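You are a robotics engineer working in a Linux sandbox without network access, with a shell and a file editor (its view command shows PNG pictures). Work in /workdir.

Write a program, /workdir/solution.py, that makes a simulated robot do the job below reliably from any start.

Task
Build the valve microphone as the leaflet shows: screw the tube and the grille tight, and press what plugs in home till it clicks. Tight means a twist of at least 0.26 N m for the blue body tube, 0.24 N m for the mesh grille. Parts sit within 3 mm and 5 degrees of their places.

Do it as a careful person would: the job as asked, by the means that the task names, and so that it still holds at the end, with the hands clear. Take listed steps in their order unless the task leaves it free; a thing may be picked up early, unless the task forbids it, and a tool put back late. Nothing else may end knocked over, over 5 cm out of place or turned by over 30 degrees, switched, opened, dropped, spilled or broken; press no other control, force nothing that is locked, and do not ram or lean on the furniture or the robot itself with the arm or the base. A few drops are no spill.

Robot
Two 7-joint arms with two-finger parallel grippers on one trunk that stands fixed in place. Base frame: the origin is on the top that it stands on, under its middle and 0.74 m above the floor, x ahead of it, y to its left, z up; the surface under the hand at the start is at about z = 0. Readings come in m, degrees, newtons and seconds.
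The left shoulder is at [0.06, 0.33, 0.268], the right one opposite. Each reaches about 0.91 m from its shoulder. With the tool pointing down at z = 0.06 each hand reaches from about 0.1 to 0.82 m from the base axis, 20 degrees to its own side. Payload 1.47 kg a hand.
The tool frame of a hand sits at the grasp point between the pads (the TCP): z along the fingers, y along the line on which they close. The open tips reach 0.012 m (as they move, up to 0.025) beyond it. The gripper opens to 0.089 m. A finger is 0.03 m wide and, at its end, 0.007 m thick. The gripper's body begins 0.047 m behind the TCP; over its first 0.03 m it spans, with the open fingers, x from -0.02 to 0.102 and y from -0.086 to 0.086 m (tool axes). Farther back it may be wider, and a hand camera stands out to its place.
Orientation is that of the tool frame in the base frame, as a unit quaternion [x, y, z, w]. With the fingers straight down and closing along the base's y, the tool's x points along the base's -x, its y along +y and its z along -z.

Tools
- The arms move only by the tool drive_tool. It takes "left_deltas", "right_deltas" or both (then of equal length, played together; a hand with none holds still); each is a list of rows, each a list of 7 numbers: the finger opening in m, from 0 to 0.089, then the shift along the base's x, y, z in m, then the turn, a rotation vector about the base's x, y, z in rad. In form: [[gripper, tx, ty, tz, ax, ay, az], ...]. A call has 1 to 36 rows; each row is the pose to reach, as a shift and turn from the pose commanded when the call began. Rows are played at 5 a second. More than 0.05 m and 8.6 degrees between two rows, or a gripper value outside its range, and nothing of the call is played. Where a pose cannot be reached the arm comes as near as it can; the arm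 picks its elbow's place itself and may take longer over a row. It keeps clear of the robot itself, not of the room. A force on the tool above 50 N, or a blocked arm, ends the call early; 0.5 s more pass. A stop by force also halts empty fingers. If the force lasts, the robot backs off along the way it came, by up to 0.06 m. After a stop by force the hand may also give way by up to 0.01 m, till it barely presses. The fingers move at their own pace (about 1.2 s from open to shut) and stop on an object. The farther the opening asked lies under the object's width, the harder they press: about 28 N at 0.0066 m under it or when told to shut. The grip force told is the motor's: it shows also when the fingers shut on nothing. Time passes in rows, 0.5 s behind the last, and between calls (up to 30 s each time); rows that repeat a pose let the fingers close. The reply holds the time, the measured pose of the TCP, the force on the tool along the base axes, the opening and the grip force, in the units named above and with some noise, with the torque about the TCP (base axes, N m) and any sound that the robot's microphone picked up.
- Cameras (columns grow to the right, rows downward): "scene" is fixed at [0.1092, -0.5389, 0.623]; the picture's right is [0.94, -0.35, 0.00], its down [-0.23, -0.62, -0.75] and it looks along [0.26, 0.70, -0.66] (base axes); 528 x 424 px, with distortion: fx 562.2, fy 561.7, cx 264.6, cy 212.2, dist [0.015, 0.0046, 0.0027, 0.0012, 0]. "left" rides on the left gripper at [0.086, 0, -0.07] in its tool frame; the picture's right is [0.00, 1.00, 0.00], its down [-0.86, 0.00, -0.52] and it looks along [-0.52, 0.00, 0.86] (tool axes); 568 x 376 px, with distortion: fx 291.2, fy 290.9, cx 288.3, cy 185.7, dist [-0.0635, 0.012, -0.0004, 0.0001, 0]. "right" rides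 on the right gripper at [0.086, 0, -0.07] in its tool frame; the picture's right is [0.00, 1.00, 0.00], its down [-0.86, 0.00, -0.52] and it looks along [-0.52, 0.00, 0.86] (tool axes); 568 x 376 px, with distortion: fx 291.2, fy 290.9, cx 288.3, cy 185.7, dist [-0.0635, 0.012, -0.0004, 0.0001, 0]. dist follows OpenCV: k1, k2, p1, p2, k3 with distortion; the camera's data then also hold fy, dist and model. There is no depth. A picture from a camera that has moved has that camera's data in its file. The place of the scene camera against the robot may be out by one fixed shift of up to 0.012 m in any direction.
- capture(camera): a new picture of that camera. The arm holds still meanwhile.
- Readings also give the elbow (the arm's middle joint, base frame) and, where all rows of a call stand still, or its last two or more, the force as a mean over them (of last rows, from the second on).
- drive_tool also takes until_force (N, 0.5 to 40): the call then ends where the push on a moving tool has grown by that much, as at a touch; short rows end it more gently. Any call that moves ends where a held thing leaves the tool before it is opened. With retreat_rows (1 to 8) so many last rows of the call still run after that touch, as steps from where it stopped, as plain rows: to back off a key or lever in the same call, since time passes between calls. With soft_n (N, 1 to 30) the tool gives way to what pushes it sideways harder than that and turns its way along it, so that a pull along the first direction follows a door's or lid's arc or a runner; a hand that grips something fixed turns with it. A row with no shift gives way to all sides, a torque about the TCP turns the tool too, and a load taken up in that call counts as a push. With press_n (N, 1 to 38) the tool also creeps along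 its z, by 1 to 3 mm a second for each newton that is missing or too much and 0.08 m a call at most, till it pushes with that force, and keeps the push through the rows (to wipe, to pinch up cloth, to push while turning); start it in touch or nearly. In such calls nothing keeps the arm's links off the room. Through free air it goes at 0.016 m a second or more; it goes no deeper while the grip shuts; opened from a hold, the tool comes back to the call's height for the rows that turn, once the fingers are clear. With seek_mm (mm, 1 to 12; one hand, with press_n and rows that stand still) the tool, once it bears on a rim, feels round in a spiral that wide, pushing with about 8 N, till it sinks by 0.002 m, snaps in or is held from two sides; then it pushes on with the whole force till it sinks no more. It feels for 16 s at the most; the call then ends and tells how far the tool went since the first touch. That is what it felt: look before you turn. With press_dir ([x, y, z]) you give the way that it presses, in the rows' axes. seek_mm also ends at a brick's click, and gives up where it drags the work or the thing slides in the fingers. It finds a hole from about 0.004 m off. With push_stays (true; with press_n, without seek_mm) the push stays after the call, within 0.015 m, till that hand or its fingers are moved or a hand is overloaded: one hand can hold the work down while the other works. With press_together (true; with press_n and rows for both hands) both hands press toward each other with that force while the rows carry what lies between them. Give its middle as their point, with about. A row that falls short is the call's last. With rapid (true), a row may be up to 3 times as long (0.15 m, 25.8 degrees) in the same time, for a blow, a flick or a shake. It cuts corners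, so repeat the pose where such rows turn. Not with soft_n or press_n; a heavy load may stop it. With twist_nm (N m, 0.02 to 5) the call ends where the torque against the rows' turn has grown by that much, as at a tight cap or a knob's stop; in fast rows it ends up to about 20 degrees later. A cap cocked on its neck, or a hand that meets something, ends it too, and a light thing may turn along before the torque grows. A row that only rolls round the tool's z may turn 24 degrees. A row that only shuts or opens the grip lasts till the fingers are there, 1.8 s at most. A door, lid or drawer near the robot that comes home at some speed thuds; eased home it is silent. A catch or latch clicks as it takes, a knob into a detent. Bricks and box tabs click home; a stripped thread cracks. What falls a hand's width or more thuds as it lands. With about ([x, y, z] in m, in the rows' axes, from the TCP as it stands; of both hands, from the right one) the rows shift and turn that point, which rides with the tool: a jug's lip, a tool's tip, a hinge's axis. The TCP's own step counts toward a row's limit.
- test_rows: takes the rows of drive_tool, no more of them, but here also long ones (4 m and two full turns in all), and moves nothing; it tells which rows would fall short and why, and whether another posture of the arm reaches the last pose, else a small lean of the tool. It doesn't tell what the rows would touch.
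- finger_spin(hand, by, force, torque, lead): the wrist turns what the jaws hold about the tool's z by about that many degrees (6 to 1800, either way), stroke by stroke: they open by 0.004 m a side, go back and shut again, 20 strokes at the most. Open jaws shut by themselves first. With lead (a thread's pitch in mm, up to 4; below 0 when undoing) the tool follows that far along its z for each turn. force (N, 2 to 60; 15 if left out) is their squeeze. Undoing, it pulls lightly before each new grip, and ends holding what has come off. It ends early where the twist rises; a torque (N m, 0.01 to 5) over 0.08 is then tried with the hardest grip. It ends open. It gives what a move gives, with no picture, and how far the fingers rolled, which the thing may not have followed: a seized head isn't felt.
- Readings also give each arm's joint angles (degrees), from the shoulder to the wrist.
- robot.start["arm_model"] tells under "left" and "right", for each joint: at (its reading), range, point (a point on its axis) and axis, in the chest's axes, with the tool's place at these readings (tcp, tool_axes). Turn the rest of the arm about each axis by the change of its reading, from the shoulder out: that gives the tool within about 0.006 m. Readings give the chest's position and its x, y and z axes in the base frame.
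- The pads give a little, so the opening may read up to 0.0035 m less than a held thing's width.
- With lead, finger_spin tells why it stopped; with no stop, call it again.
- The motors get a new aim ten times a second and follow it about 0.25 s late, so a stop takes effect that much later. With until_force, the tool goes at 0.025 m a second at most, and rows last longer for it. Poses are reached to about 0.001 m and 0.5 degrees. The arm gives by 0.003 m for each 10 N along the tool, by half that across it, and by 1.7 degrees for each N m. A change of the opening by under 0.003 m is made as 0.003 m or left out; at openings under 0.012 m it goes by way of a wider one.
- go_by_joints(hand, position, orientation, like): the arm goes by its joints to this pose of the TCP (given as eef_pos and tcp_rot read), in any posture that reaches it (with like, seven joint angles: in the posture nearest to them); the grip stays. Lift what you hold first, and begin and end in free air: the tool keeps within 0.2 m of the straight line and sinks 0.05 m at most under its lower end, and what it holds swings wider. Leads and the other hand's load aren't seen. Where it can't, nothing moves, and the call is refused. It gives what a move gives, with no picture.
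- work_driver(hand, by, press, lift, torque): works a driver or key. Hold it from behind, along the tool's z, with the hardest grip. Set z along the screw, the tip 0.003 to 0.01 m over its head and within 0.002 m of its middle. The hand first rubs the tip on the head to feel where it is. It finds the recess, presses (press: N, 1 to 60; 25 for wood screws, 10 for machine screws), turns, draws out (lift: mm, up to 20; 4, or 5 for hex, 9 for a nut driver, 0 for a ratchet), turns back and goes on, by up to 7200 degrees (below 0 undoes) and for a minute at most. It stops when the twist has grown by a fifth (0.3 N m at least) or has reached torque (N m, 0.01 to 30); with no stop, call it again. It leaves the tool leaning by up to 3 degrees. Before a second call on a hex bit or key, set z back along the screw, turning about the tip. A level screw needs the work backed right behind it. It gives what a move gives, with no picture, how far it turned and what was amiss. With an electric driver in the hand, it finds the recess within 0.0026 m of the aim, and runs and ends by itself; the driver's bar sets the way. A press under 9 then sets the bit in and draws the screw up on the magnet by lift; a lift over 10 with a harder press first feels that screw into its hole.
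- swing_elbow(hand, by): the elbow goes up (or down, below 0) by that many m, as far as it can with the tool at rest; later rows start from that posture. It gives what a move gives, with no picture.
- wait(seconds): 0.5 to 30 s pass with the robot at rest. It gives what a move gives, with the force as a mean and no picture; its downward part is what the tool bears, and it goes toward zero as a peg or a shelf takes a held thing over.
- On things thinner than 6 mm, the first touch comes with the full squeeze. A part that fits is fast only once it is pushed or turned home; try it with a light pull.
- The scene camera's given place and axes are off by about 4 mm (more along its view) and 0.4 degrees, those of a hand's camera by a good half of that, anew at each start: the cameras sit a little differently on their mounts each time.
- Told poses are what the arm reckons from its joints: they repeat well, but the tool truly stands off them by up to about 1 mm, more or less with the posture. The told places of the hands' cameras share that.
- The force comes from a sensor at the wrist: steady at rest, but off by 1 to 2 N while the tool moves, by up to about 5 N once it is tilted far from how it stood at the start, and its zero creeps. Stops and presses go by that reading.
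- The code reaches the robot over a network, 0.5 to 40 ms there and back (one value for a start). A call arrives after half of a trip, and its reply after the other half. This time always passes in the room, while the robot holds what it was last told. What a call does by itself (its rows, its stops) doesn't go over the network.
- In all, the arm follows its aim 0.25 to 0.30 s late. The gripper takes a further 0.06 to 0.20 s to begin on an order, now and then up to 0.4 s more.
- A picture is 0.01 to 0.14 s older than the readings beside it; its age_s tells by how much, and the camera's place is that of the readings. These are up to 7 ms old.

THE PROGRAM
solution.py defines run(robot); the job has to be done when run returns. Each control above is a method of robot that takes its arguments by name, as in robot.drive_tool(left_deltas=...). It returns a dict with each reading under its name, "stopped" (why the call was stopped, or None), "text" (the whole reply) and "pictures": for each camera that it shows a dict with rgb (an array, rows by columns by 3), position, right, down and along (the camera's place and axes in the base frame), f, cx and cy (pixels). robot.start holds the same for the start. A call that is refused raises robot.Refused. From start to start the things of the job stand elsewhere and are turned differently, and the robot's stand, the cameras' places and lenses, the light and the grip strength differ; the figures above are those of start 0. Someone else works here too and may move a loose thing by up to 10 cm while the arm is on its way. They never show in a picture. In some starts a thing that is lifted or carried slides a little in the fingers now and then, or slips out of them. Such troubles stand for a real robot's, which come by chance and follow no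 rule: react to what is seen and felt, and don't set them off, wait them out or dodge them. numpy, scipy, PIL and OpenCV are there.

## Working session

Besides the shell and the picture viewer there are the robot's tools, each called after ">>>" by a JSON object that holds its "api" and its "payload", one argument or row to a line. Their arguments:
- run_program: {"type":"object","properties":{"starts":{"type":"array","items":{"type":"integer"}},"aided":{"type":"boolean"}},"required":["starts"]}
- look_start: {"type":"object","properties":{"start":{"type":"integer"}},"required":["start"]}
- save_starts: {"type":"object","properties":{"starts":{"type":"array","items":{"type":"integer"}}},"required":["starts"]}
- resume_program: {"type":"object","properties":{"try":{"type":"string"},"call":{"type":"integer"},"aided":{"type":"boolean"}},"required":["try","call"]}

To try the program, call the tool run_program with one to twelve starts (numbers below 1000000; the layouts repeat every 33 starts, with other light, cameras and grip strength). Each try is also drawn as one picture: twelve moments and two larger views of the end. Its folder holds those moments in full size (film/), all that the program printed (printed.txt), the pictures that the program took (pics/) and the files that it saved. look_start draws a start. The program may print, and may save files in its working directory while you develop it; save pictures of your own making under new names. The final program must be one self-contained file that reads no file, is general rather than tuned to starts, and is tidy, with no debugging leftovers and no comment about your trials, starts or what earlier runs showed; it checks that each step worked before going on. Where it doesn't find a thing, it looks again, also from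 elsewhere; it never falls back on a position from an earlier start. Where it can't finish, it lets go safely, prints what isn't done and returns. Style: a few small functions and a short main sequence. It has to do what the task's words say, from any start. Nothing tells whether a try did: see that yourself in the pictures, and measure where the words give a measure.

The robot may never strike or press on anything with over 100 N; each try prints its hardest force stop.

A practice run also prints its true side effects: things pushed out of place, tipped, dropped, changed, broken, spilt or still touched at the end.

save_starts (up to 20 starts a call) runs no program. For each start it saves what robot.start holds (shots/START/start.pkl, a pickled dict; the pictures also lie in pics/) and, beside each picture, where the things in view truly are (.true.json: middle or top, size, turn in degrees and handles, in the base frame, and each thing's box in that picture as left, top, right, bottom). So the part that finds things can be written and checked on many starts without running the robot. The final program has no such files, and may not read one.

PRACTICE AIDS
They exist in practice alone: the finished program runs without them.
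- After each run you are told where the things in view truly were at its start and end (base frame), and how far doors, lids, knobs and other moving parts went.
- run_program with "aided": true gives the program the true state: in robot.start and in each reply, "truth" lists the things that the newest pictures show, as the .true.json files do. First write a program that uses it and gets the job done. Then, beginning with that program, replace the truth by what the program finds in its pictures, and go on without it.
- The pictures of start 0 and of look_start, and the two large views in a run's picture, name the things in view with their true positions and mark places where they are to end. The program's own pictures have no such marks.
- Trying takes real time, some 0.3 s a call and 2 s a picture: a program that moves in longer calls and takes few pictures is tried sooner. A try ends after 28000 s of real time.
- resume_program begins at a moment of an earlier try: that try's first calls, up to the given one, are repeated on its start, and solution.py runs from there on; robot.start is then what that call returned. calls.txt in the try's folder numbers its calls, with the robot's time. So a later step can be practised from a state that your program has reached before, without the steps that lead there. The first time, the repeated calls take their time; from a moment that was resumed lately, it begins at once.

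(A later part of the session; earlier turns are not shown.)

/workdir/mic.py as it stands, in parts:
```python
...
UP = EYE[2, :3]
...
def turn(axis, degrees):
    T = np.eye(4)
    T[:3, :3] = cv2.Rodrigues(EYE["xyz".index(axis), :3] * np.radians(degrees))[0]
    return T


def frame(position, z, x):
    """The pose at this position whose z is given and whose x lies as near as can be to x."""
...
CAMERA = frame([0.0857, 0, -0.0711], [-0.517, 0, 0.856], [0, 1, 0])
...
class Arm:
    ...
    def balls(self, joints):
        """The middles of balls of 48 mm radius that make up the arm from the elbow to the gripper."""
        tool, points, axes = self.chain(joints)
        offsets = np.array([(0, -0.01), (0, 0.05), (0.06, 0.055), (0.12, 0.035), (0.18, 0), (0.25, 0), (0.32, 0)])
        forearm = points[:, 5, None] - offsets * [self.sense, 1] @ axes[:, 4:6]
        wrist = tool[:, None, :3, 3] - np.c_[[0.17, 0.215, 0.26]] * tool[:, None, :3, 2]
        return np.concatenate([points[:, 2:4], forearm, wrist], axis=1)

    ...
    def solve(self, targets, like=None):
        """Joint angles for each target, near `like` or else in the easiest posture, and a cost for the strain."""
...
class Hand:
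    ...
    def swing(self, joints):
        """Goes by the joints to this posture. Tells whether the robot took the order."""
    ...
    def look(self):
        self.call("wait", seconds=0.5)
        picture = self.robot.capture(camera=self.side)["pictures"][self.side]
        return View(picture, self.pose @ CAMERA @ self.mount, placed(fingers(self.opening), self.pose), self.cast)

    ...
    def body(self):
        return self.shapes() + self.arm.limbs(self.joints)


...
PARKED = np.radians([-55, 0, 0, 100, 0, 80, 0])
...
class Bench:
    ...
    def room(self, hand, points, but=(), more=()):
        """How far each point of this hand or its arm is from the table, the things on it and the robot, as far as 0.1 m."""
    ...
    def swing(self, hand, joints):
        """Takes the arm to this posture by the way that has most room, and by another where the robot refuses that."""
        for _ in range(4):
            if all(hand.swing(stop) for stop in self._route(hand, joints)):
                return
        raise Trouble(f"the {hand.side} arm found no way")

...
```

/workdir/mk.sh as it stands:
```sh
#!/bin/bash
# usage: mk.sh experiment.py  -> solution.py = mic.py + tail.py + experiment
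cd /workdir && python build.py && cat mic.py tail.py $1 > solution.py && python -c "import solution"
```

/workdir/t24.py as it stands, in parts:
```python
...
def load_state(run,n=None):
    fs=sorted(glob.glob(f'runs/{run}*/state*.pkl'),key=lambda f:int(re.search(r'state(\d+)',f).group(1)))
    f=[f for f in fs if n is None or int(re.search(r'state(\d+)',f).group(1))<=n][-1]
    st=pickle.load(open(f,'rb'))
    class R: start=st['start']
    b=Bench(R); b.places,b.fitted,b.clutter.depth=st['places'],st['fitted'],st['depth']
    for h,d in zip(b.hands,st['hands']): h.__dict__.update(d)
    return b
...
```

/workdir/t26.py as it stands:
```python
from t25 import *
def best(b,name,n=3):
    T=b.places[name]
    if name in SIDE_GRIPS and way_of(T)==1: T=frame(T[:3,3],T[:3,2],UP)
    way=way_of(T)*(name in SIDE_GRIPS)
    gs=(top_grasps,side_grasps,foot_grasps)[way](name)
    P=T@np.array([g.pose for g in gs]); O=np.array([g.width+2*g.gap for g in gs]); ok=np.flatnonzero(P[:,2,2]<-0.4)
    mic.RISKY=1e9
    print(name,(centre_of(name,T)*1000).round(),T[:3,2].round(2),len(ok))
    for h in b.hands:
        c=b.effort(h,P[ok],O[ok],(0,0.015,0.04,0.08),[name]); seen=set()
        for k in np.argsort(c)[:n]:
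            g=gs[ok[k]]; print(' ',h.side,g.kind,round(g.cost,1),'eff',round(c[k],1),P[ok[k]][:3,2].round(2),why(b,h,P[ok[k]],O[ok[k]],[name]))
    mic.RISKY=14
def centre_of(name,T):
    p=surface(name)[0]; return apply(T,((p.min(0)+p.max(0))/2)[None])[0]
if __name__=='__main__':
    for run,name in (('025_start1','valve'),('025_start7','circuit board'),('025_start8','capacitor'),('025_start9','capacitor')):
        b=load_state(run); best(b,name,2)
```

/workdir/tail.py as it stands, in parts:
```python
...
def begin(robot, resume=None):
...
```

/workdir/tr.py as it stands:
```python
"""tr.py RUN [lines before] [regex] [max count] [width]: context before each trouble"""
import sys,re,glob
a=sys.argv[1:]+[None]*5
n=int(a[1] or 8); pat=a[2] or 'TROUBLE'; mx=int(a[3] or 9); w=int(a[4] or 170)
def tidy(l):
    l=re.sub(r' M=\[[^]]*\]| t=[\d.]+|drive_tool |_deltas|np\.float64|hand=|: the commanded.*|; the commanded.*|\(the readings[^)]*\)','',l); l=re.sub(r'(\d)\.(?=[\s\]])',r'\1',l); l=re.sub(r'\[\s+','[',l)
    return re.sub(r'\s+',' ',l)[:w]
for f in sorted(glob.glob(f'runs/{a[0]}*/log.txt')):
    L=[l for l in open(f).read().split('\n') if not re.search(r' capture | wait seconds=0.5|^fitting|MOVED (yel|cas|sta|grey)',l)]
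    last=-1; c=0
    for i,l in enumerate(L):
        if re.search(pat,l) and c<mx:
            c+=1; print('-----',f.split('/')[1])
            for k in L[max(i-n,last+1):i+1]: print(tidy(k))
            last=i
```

View /workdir/v/a.png

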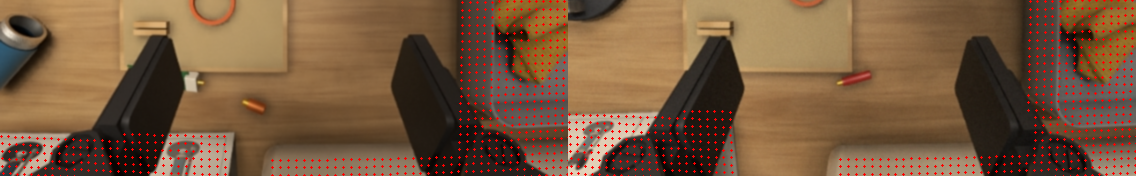

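```bash
cd /workdir; python tr.py 029_start4 6 TROUBLE 6 190; python tr.py 029_start7 3 "TROUBLE no" 1;  python tr.py 029_start8 6 TROUBLE 4 190
```

```text
----- 029_start4
 #138 right=5x[21 0 0 18.22 0 0 0 ] until_force=8 -> p=[275.3 194 139.9] F=[0.2 0 -0.2] w=20.8 g=0.1 
DONE transformer c=[274.2 191.7 91 ] tilt=0.1 TRUE [275 192 92] tilt=0 yaw=-115.0
== CHECKPOINT 140 capacitor cpu=60
choices capacitor ('left', (4.39), 1.89, (10.5, 78))
route 1.37 112.69 127
 #141 go_by_joints right -> p=[272.5 184.3 109.5] F=[-0.9 -4.6 6.1] w=23.2 g=0.0 q=[66 30 1 94 0 64 -3] dq=4 stopped (right hand): the force on the tool passed its limit at 69 N 
TROUBLE the right arm was stopped on its way
----- 029_start4
 #543 go_by_joints left -> p=[469.6 -163.3 249.1] F=[0.3 -0.5 -0.2] w=23.2 g=0.0 q=[49 30 2 75 0 70 31] dq=1 
 #544 go_by_joints left -> p=[350.1 -329.9 219.5] F=[0.1 -0.6 0.3] w=23.2 g=0.0 q=[65 46 2 54 1 68 -10] dq=1 
 #545 go_by_joints left -> p=[350.3 -329.9 89.4] F=[0.2 -0.1 0.2] w=23.2 g=0.1 q=[64 51 2 67 1 51 -10] dq=2 
 #546 left=31x[24 0 0 -89.4 0 0 0 ] until_force=3 -> p=[350.2 -330.9 27.5] F=[0 -0.3 0.3] w=23.2 g=0.0 stopped in row 24 (left hand): the force on the tool changed by as much as was asked
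 #547 left=3x[11.2 0 0 0 0 0 0 ] -> p=[350.2 -329.7 27.7] F=[-0.03 -0.46 0.57] w=11.2 g=0.2 
 #548 left=4x[11.2 0 0 13.68 0 0 0 ] until_force=8 -> p=[350.4 -329.9 41.5] F=[0 -0.5 0.1] w=11.2 g=0.1 
TROUBLE no hand can bring the rubber ring to its place
----- 029_start4
choices capsule ('left', (3.56), 2.33, (32, -60)) ('right', (14.35), 12.07, (32, 45))
route 1.36 1.30 127
 #819 go_by_joints right -> p=[218.4 93.1 216.2] F=[0 0.6 0.1] w=63.3 g=0.1 q=[65 8 4 107 1 79 27] dq=1 
 #820 go_by_joints right -> p=[421.6 -9.1 259.2] F=[0.1 0.4 0.1] w=63.3 g=0.0 q=[39 9 4 99 -3 81 16] dq=1 
 #821 go_by_joints right -> p=[555.3 -206.1 304.7] F=[-0.1 0.4 -0.2] w=63.3 g=0.0 q=[16 10 1 92 -6 83 4] dq=1 
 #822 go_by_joints right -> p=[560.5 -264.4 308.2] F=[0.1 0 0 ] w=63.3 g=0.0 q=[12 8 -2 94 -6 81 5] dq=32 stopped (right hand): the force on the tool passed its limit at 50 N 
TROUBLE the right arm was stopped on its way
----- 029_start4
 #1012 REFUSED go_by_joints left [19 21 0 87 6 123 -94]: it found no way there; nothing moved
route 0.04 2.11 127
 #1013 go_by_joints left -> p=[390.9 185 278.7] F=[0 -0.8 0.1] w=63.5 g=0.0 q=[12 21 2 89 15 122 -91] dq=2 
 #1013 REFUSED go_by_joints left [19 21 0 87 6 123 -94]: it found no way there; nothing moved
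route 0.02 1.33 127
 #1013 REFUSED go_by_joints left [15 21 1 88 10 123 -92]: it found no way there; nothing moved
TROUBLE the left arm found no way
----- 029_start4
 #1138 go_by_joints left -> p=[486 538.3 314.9] F=[0.4 -0.3 0 ] w=88.7 g=0.1 q=[-37 -1 11 104 -1 78 23] dq=13 
 #1139 go_by_joints left -> p=[529.1 304.6 300.3] F=[-0.1 -0.4 0 ] w=88.7 g=0.0 q=[4 -2 -1 107 -2 75 47] dq=0 
 #1140 go_by_joints left -> p=[452.5 83.8 285.6] F=[0.1 -0.8 0.2] w=88.7 g=0.1 q=[18 -3 15 110 -2 72 70] dq=16 
 #1141 go_by_joints left -> p=[279.5 -69.6 270.2] F=[0.4 -0.5 0.3] w=88.7 g=0.1 q=[54 -4 8 114 -3 70 94] dq=8 
 #1142 go_by_joints left -> p=[279.1 -70.1 207.6] F=[0.8 -0.4 0.1] w=88.7 g=0.1 q=[54 -1 9 122 -4 60 94] dq=9 
looked for post 0.30 c=[319.2 -47.6 71.3] tilt=0.2 TRUE [320 -47 72] tilt=0 yaw=-90.0
TROUBLE the post is not where it was
----- 029_start4
route 0.50 0.01 7
 #1190 go_by_joints left -> p=[314.5 32.4 202.8] F=[0.3 -0.5 -0.2] w=88.7 g=0.1 q=[-2 18 58 107 -12 93 -96] dq=0 
 #1191 go_by_joints left -> p=[300.9 -0.9 179.1] F=[0.2 -0.5 -0.2] w=88.7 g=0.0 q=[20 12 38 112 -9 82 -33] dq=1 
 #1192 go_by_joints left -> p=[290.7 -35.1 183.5] F=[-0.1 -0.5 -0.2] w=88.7 g=0.0 q=[38 5 23 117 -7 71 31] dq=4 
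 #1193 go_by_joints left -> p=[278.6 -70.5 208 ] F=[0.3 -0.4 -0.1] w=88.7 g=0.0 q=[39 -1 24 122 -3 60 94] dq=24 
looked for post 0.25 c=[319.2 -47.5 71.6] tilt=0.4 TRUE [320 -47 72] tilt=0 yaw=-90.0
TROUBLE the post is not where it was
----- 029_start7
 #987 go_by_joints right -> p=[434 -534.9 259.8] F=[-0.8 -1.2 0.8] w=64.1 g=0.1 q=[-18 -3 -12 114 3 77 -63] dq=0 
 #988 go_by_joints right -> p=[420.2 -344.2 196.1] F=[-1 -1.3 1.1] w=64.1 g=0.0 q=[-3 -6 -2 128 5 74 -126] dq=2 
looked for post 0.46 c=[470.9 -194.1 4.8] tilt=90.4 TRUE [350 -243 72] tilt=0 yaw=-78.0
TROUBLE no hand reaches the post
----- 029_start8
 #470 go_by_joints right -> p=[414.6 -122.9 133.6] F=[0 0.2 0 ] w=16.0 g=0.1 q=[30 -0 -1 133 1 52 96] dq=1 
 #471 go_by_joints right -> p=[428 -125.7 118.1] F=[0.2 0.5 0.2] w=16.0 g=0.1 q=[28 3 -1 133 7 48 47] dq=1 
 #472 right=3x[63.8 0 0 0 0 0 0 ] -> p=[427.8 -125.8 117.9] F=[0.3 0.36 -0.05] w=63.8 g=0.1 
seen tube 0.59 0.69 2 c=[403.6 -115.5 33.8] tilt=87.8 c=[402.5 -115 32.8] tilt=86.7 TRUE [404 -116 35] tilt=89 yaw=-114.0
choices tube ('right', (0.52), 0.0, (51.8, -90))
 #475 right=6x[63.8 -7.89 1.75 -46.43 -1.82 -3.61 -2.8 ] until_force=8 -> p=[422.2 -123.2 84.3] F=[0 1.2 1.3] w=63.8 g=0.0 stopped in row 5 (right hand): the force on the tool changed by as 
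TROUBLE the right hand met something on its way
----- 029_start8
 #757 go_by_joints left -> p=[335.8 721.9 330.1] F=[0.3 0.3 0.2] w=63.8 g=0.0 q=[-31 -0 -24 100 0 80 0] dq=24 
vantage right 5.44 [-0.03 -0.02 0.2 ]
route 0.56 0.10 7
 #758 go_by_joints right -> p=[411.5 -133.1 219.3] F=[0.4 0.4 0.7] w=38.4 g=0.0 q=[22 2 -1 115 13 81 98] dq=2 
 #759 go_by_joints right -> p=[368.7 -309.7 171.3] F=[0.3 0.2 0.7] w=38.4 g=0.1 q=[2 -26 2 151 -0 58 154] dq=3 
looked for grille 0.16 c=[421.2 -294 36 ] tilt=94.4 TRUE [438 -284 35] tilt=88 yaw=16.0
TROUBLE the grille is not where it was
----- 029_start8
 #915 left=2x[67 0.13 0.28 0.32 -0.01 0.07 0.12] -> p=[329.9 61.4 199.4] F=[0.2 0.5 0 ] w=67.3 g=0.1 
 #916 finger_spin left by=1100 force=25 torque=0.34 lead=1.3 -> p=[329.5 60.2 197.8] F=[0.43 0.48 0.03] w=67.3 g=0.0 fingers rolled: 732.0 | strokes: 7 | stopped: the twist at the wrist rose
 #917 left=10x[67.3 0 0 44.66 0 0 0 ] until_force=8 -> p=[328.8 60.3 242.5] F=[0.2 0.5 -0.2] w=67.3 g=0.1 
spun grille c=[329.2 60.9 187.5] tilt=0.3 TRUE [329 60 189] tilt=0 yaw=-32.0
base c=[328.9 61.5 42.5] tilt=0.3 TRUE [329 60 42] tilt=0 yaw=86.0
== CHECKPOINT 919 post cpu=238
TROUBLE no hand reaches the post
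----- 029_start8
 #981 go_by_joints right -> p=[285.5 154.9 238.9] F=[0.6 0.8 0 ] w=25.1 g=0.1 q=[69 24 -1 82 -7 87 -16] dq=1 
 #982 go_by_joints right -> p=[285.7 170.5 234.5] F=[0.6 0.9 0.4] w=25.1 g=0.1 q=[70 30 -2 73 -6 93 42] dq=1 
 #983 go_by_joints right -> p=[284.3 183.1 228.4] F=[0.5 0.8 0.3] w=25.1 g=0.1 q=[70 37 -1 64 -7 98 102] dq=0 
 #984 go_by_joints right -> p=[282.5 192.8 220.9] F=[0.5 0.8 0.5] w=25.1 g=0.0 q=[72 43 -2 56 -7 103 159] dq=1 
 #985 go_by_joints right -> p=[282.4 192.4 187.4] F=[0.2 0.4 -0.1] w=25.1 g=0.1 q=[72 42 -2 62 -6 98 160] dq=1 
looked for post 0.21 c=[277.9 102.4 5.1] tilt=91.2 TRUE [453 -157 72] tilt=0 yaw=-80.0
TROUBLE the post is not where it was
```

```bash
cd /workdir; for r in 029_start1 029_start3 029_start4 029_start7 029_start8 029_start9 025_start1 025_start7 025_start8; do echo "$r"; grep -E "^MOVED|CHECKPOINT [0-9]+ (tr|ca|va|ci|ru|tu|br|gr|po)" runs/$r/log.txt | grep -vE "sock|towel|basket|shirt|cassette" | sed -E 's/== CHECKPOINT ([0-9]+) (.*) cpu.*/|\2/; s/\.//g; s/MOVED //; s/\[ +/[/g; s/ +/ /g' | tr '\n' ' ' | cut -c1-1500; echo; done
```

```text
029_start1
|transformer |capacitor |valve |circuit board circuit board [336 173 9] -> [332 169 12] by #351 circuit board [331 170 9] -> [324 170 10] by #408 circuit board [324 170 9] -> [316 171 10] by #468 

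029_start3
|transformer |capacitor |valve |circuit board 

029_start4
|transformer |capacitor |valve |circuit board |rubber ring rubber ring [264 183 137] -> [265 182 66] by #647 |tube |brass ring |capsule |grille |post 

029_start7
|transformer |capacitor |valve |circuit board |rubber ring rubber ring [303 251 13] -> [312 205 13] by #517 rubber ring [318 -39 136] -> [318 -37 73] by #563 |tube rubber ring [318 -37 73] -> [318 -39 66] by #596 microphone leaflet [556 -40 133] -> [565 -49 133] by #626 |brass ring |capsule gold capsule [328 -322 15] -> [326 -275 15] by #757 mesh grille [312 -429 35] -> [326 -394 33] by #757 metal post [371 -297 72] -> [360 -241 72] by #757 pop screen [370 -380 62] -> [379 -324 62] by #757 purple parts board [310 -305 17] -> [305 -259 17] by #757 gold capsule [326 -275 15] -> [313 -277 15] by #758 mesh grille [326 -394 33] -> [322 -397 33] by #758 metal post [360 -241 72] -> [349 -243 72] by #758 pop screen [379 -324 62] -> [367 -324 62] by #758 purple parts board [305 -259 17] -> [292 -263 17] by #758 |grille |post |pop screen 

029_start8
|transformer |capacitor |valve |circuit board |rubber ring rubber ring [330 60 137] -> [331 61 74] by #454 |tube rubber ring [331 61 74] -> [329 60 66] by #573 |brass ring |capsule mesh grille [328 -330 35] -> [434 -284 36] by #711 metal post [390 -196 72] -> [453 -157 72] by #711 pop screen [398 -279 62] -> [467 -238 62] by #711 purple parts board [331 -209 17] -> [395 -175 17] by #711 |grille |post |pop screen 

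029_start9
|transformer |capacitor red capacitor [423 291 6] -> [500 258 6] by #214 

025_start1
|transformer |capacitor |valve 

025_start7
|transformer |capacitor |valve glass valve [321 397 28] -> [320 376 8] by #403 |circuit board 

025_start8
|transformer |capacitor 
```

```bash
cd /workdir; python tr.py 029_start7 9 "MOVED purple" 1 150 | grep -v "MOVED [gmp][oe]"; python tr.py 029_start8 9 "MOVED purple" 1 150| grep -v "MOVED [gmp][oe]"; python tr.py 029_start7 8 "MOVED microphone leaf" 1 150; grep "#626 " runs/029_start7/log.txt | cut -c1-200
```

```text
----- 029_start7
route 0.81 12.79 127
 #753 go_by_joints right -> p=[262.2 -182.5 95 ] F=[-0.6 -0.3 0.9] w=44.5 g=0.0 q=[-24 -20 43 156 38 66 170] dq=1 
 #754 go_by_joints right -> p=[261 -223.4 109.4] F=[-0.7 -0.5 1 ] w=44.5 g=0.1 q=[5 -24 17 158 15 63 120] dq=1 
 #755 go_by_joints right -> p=[270.3 -241 109.6] F=[-0.6 -0.8 1 ] w=44.5 g=0.0 q=[35 -27 -10 161 -8 60 69] dq=2 
 #756 go_by_joints right -> p=[316.9 -293.5 81.1] F=[-1.3 -0.5 1.2] w=44.5 g=0.0 q=[51 -25 -37 163 -36 51 -15] dq=2 
MOVED purple parts board [310 -305 17] -> [305 -259 17] by #757
----- 029_start8
 #707 right=7x[0 -13.6 -7.02 25.8 0 0 0 ] until_force=15 -> p=[325 -255.6 68.7] F=[0 0.5 -0.3] w=31.5 g=28.2 
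in hand capsule 0.53 c=[333.4 -252 40.8] tilt=86.9 c=[333.9 -252.3 41.5] tilt=90.5 0.16 TRUE [334 -252 41] tilt=90 yaw=-58.0
seat capsule [0.08 100 ]
== CHECKPOINT 709 held cpu=185
route 1.24 0.63 127
 #710 go_by_joints right -> p=[279.4 -269.8 101.4] F=[0.4 0.4 0.3] w=31.5 g=27.7 q=[57 -28 -24 163 145 -30 -158] dq=4 
MOVED purple parts board [331 -209 17] -> [395 -175 17] by #711
----- 029_start7
 #618 left=9x[63.8 -5.17 -8.96 -10.28 -0.04 -0.15 0.38] until_force=5 -> p=[320.1 159 130.3] F=[0.6 -0.3 0.2] w=64.1 g=0.1 
 #619 left=3x[0 0 0 0 0 0 0] -> p=[320.2 159.3 130.3] F=[0.47 0.03 0.47] w=51.1 g=27.7 
 #620 right=3x[63.1 0 0 0 0 0 0 ] -> p=[301.4 127.6 106.4] F=[-0.6 0.56 -0.04] w=63.2 g=0.1 
 #621 right=8x[63.1 -21.09 -36.6 42.61 0 0 0 ] until_force=8 -> p=[279.8 91.2 149.6] F=[-0.7 0.7 0.2] w=63.2 g=0.1 
in hand tube 0.65 c=[311.2 143.1 110.9] tilt=44.7 c=[311.1 142.7 110.9] tilt=44.9 0.17 TRUE [312 144 111] tilt=45 yaw=157.0
route 1.73 0.44 127
 #624 go_by_joints right -> p=[433.3 -20.8 224.9] F=[-1.2 0.5 0.1] w=63.2 g=0.0 q=[115 15 -99 151 -60 -47 -146] dq=3 
 #625 go_by_joints right -> p=[511.4 -214.5 298.5] F=[-1 1.3 0.3] w=63.2 g=0.0 q=[87 3 -104 149 -69 -60 -170] dq=5 
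MOVED microphone leaflet [556 -40 133] -> [565 -49 133] by #626
  #626 t=967.2 go_by_joints hand=right -> p=[ 606.4 -309.8  265.2] F=[-0.2  0.5 -0.2] M=[ 0.   -0.04 -0.11] w=63.2 g=0.1 q=[  73.    3.  -87.  142.  -51.  -30. -136.] dq=4 
```

```bash
cd /workdir; cat > e6.py <<'E'


def run(robot):
    bench = begin(robot)
    left, right = bench.hands
    bench.swing(left, PARKED)
    ims = []
    for at, z in (([0.25, -0.1, 0.40], [1, -0.5, -0.3]), ([0.25, -0.45, 0.40], [1, -0.2, -0.3]), ([0.3, -0.2, 0.40], [0, -1, -0.4]), ([0.25, 0.05, 0.42], [0.6, 1, -0.3])):
        cam = frame(at, z, np.cross(z, UP))
        for roll in (180, 0):
            pose = cam @ turn('z', roll) @ inv(CAMERA)
            j, c = right.arm.solve(pose[None])
            if c[0] < 10 and right.arm.balls(j)[0, :, 2].min() > 0.17:
                break
        else:
            continue
        bench.swing(right, j[0])
        v = right.look()
        ims.append(np.uint8(np.rot90(v.rgb.clip(0, 255), 2 * (roll == 180))))
    ims += [ims[0] * 0] * 4
    cv2.imwrite('room.png', np.vstack([np.hstack(ims[:2]), np.hstack(ims[2:4])])[..., ::-1])
E
./mk.sh e6.py; cat > t33.py <<'E'
from t26 import *
b=load_state('029_start4',140); L,R=b.hands
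print((L.pose[:3,3]*1000).round(),np.degrees(L.joints).round(),(R.pose[:3,3]*1000).round(),np.degrees(R.joints).round())
print((b.room(R,R.arm.balls(R.joints[None]),more=L.body())*1000-48).round())
E
python t33.py
```

```text
[370. 108. 184.] [ 33.  29.  -0.  90.   5. 112. 106.] [275. 194. 140.] [68. 25.  0. 98. -0. 59. -2.]
[[ 52.  52. -15. -35. -14.  34.  52.  52.  52.  26.  -3. -46.]]
```

>>> {"api": "run_program", "payload": {
  "starts": [4],
  "aided": true
}}

```text
start 4: the program ran to its end; ended at 40 s after 32 calls; force stops 0; side effects: none; picture: runs/030_start4/film.png
truly, at the start (base frame, m): microphone base middle [0.265, 0.183, 0.042], turned -80.0 degrees; rubber ring middle [0.377, 0.498, 0.01], turned 22.0 degrees; brass ring middle [0.242, 0.024, 0.013], turned -149.0 degrees; copper transformer middle [0.171, 0.357, 0.016], turned -9.0 degrees; red capacitor middle [0.21, 0.47, 0.014], turned 59.0 degrees; glass valve middle [0.207, 0.576, 0.008], turned -167.0 degrees; circuit board middle [0.359, 0.364, 0.013], turned -167.0 degrees; blue body tube middle [0.332, 0.022, 0.035], turned 66.0 degrees; mesh grille middle [0.234, -0.23, 0.027], turned -26.0 degrees; metal post middle [0.32, -0.047, 0.072], turned -90.0 degrees; pop screen middle [0.32, -0.13, 0.062], turned -90.0 degrees; microphone leaflet middle [0.556, 0.163, 0.133], turned -91.0 degrees; teal t-shirt middle [0.564, 0.683, 0.048], its own corners (two of the hem, then the upper outer ends) [[0.47, 0.674, 0.008], [0.574, 0.702, 0.006], [0.483, 0.554, 0.016], [0.495, 0.742, 0.005]], the middle of its top edge [0.674, 0.65, 0.009], 12% lying open; beige parts board middle [0.26, 0.435, 0.011], turned -90.0 degrees; cassette case middle [0.613, -0.154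, 0.026], turned -93.0 degrees; purple parts board middle [0.26, -0.055, 0.017], turned -90.0 degrees
truly, at the end (base frame, m): microphone base middle [0.265, 0.183, 0.042], turned -80.0 degrees; rubber ring middle [0.377, 0.498, 0.01], turned 22.0 degrees; brass ring middle [0.242, 0.024, 0.013], turned -149.0 degrees; copper transformer middle [0.171, 0.357, 0.016], turned -9.0 degrees; red capacitor middle [0.21, 0.47, 0.014], turned 59.0 degrees; glass valve middle [0.207, 0.576, 0.008], turned -167.0 degrees; circuit board middle [0.359, 0.364, 0.013], turned -167.0 degrees; blue body tube middle [0.332, 0.022, 0.035], turned 66.0 degrees; mesh grille middle [0.234, -0.23, 0.027], turned -26.0 degrees; metal post middle [0.32, -0.047, 0.072], turned -90.0 degrees; pop screen middle [0.32, -0.13, 0.062], turned -90.0 degrees; yellow sock middle [0.303, 0.841, 0.021], its own corners (two of the hem, then the upper outer ends) [[0.235, 0.816, 0.005], [0.321, 0.805, 0.026], [0.316, 0.854, 0.006], [0.33, 0.899, 0.009]], the middle of its top edge [0.274, 0.872, 0.03], 32% lying open; teal t-shirt middle [0.564, 0.683, 0.048], its own corners (two of the hem, then the upper outer ends) [[0.47, 0.674, 0.008], [0.574, 0.702, 0.006], [0.483, 0.554, 0.016], [0.495, 0.742, 0.005]], the middle of its top edge [0.674, 0.65, 0.009], 12% lying open; cream basket middle [0.572, 0.8, 0.04], turned -90.0 degrees; grey basket middle [0.175, 0.922, 0.035], turned -90.0 degrees; yellow sock middle [0.304, 0.992, 0.026], its own corners (two of the hem, then the upper outer ends) [[0.264, 0.947, 0.005], [0.311, 1.032, 0.015], [0.291, 1.056, 0.006], [0.349, 1.035, 0.01]], the middle of its top edge [0.327, 0.958, 0.023], 28% lying open
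```

```bash
cd /workdir && ls && wc -l src/*.py
```

```text
build.py
crop.py
devlib.py
dims.py
e1.py
e2.py
e3.py
e4.py
e5.py
e6.py
e7.py
e8.py
edit.py
found7.pkl
grid.py
learn.py
lg.py
lg.sh
mic.py
mk.sh
mont.py
mounts.pkl
ortho.py
paint7.pkl
pics
poses7.pkl
runs
shots
solution.py
src
start0
state_ring.pkl
t1.py
t10.py
t11.py
t12.py
t13.py
t14.py
t15.py
t16.py
t17.py
t18.py
t2.py
t20.py
t21.py
t22.py
t23.py
t24.py
t25.py
t26.py
t27.py
t28.py
t29.py
t3.py
t30.py
t31.py
t32.py
t33.py
t4.py
t5.py
t6.py
t7.py
t8.py
t9.py
tail.py
tr.py
truthlib.py
v
   12 src/00_head.py
  168 src/10_geometry.py
   29 src/15_paints.py
   59 src/20_parts.py
  224 src/30_vision.py
  168 src/40_finding.py
  236 src/50_robot.py
  117 src/55_grips.py
  186 src/60_bench.py
  246 src/70_taking.py
  176 src/80_fitting.py
   64 src/90_main.py
 1685 total
```

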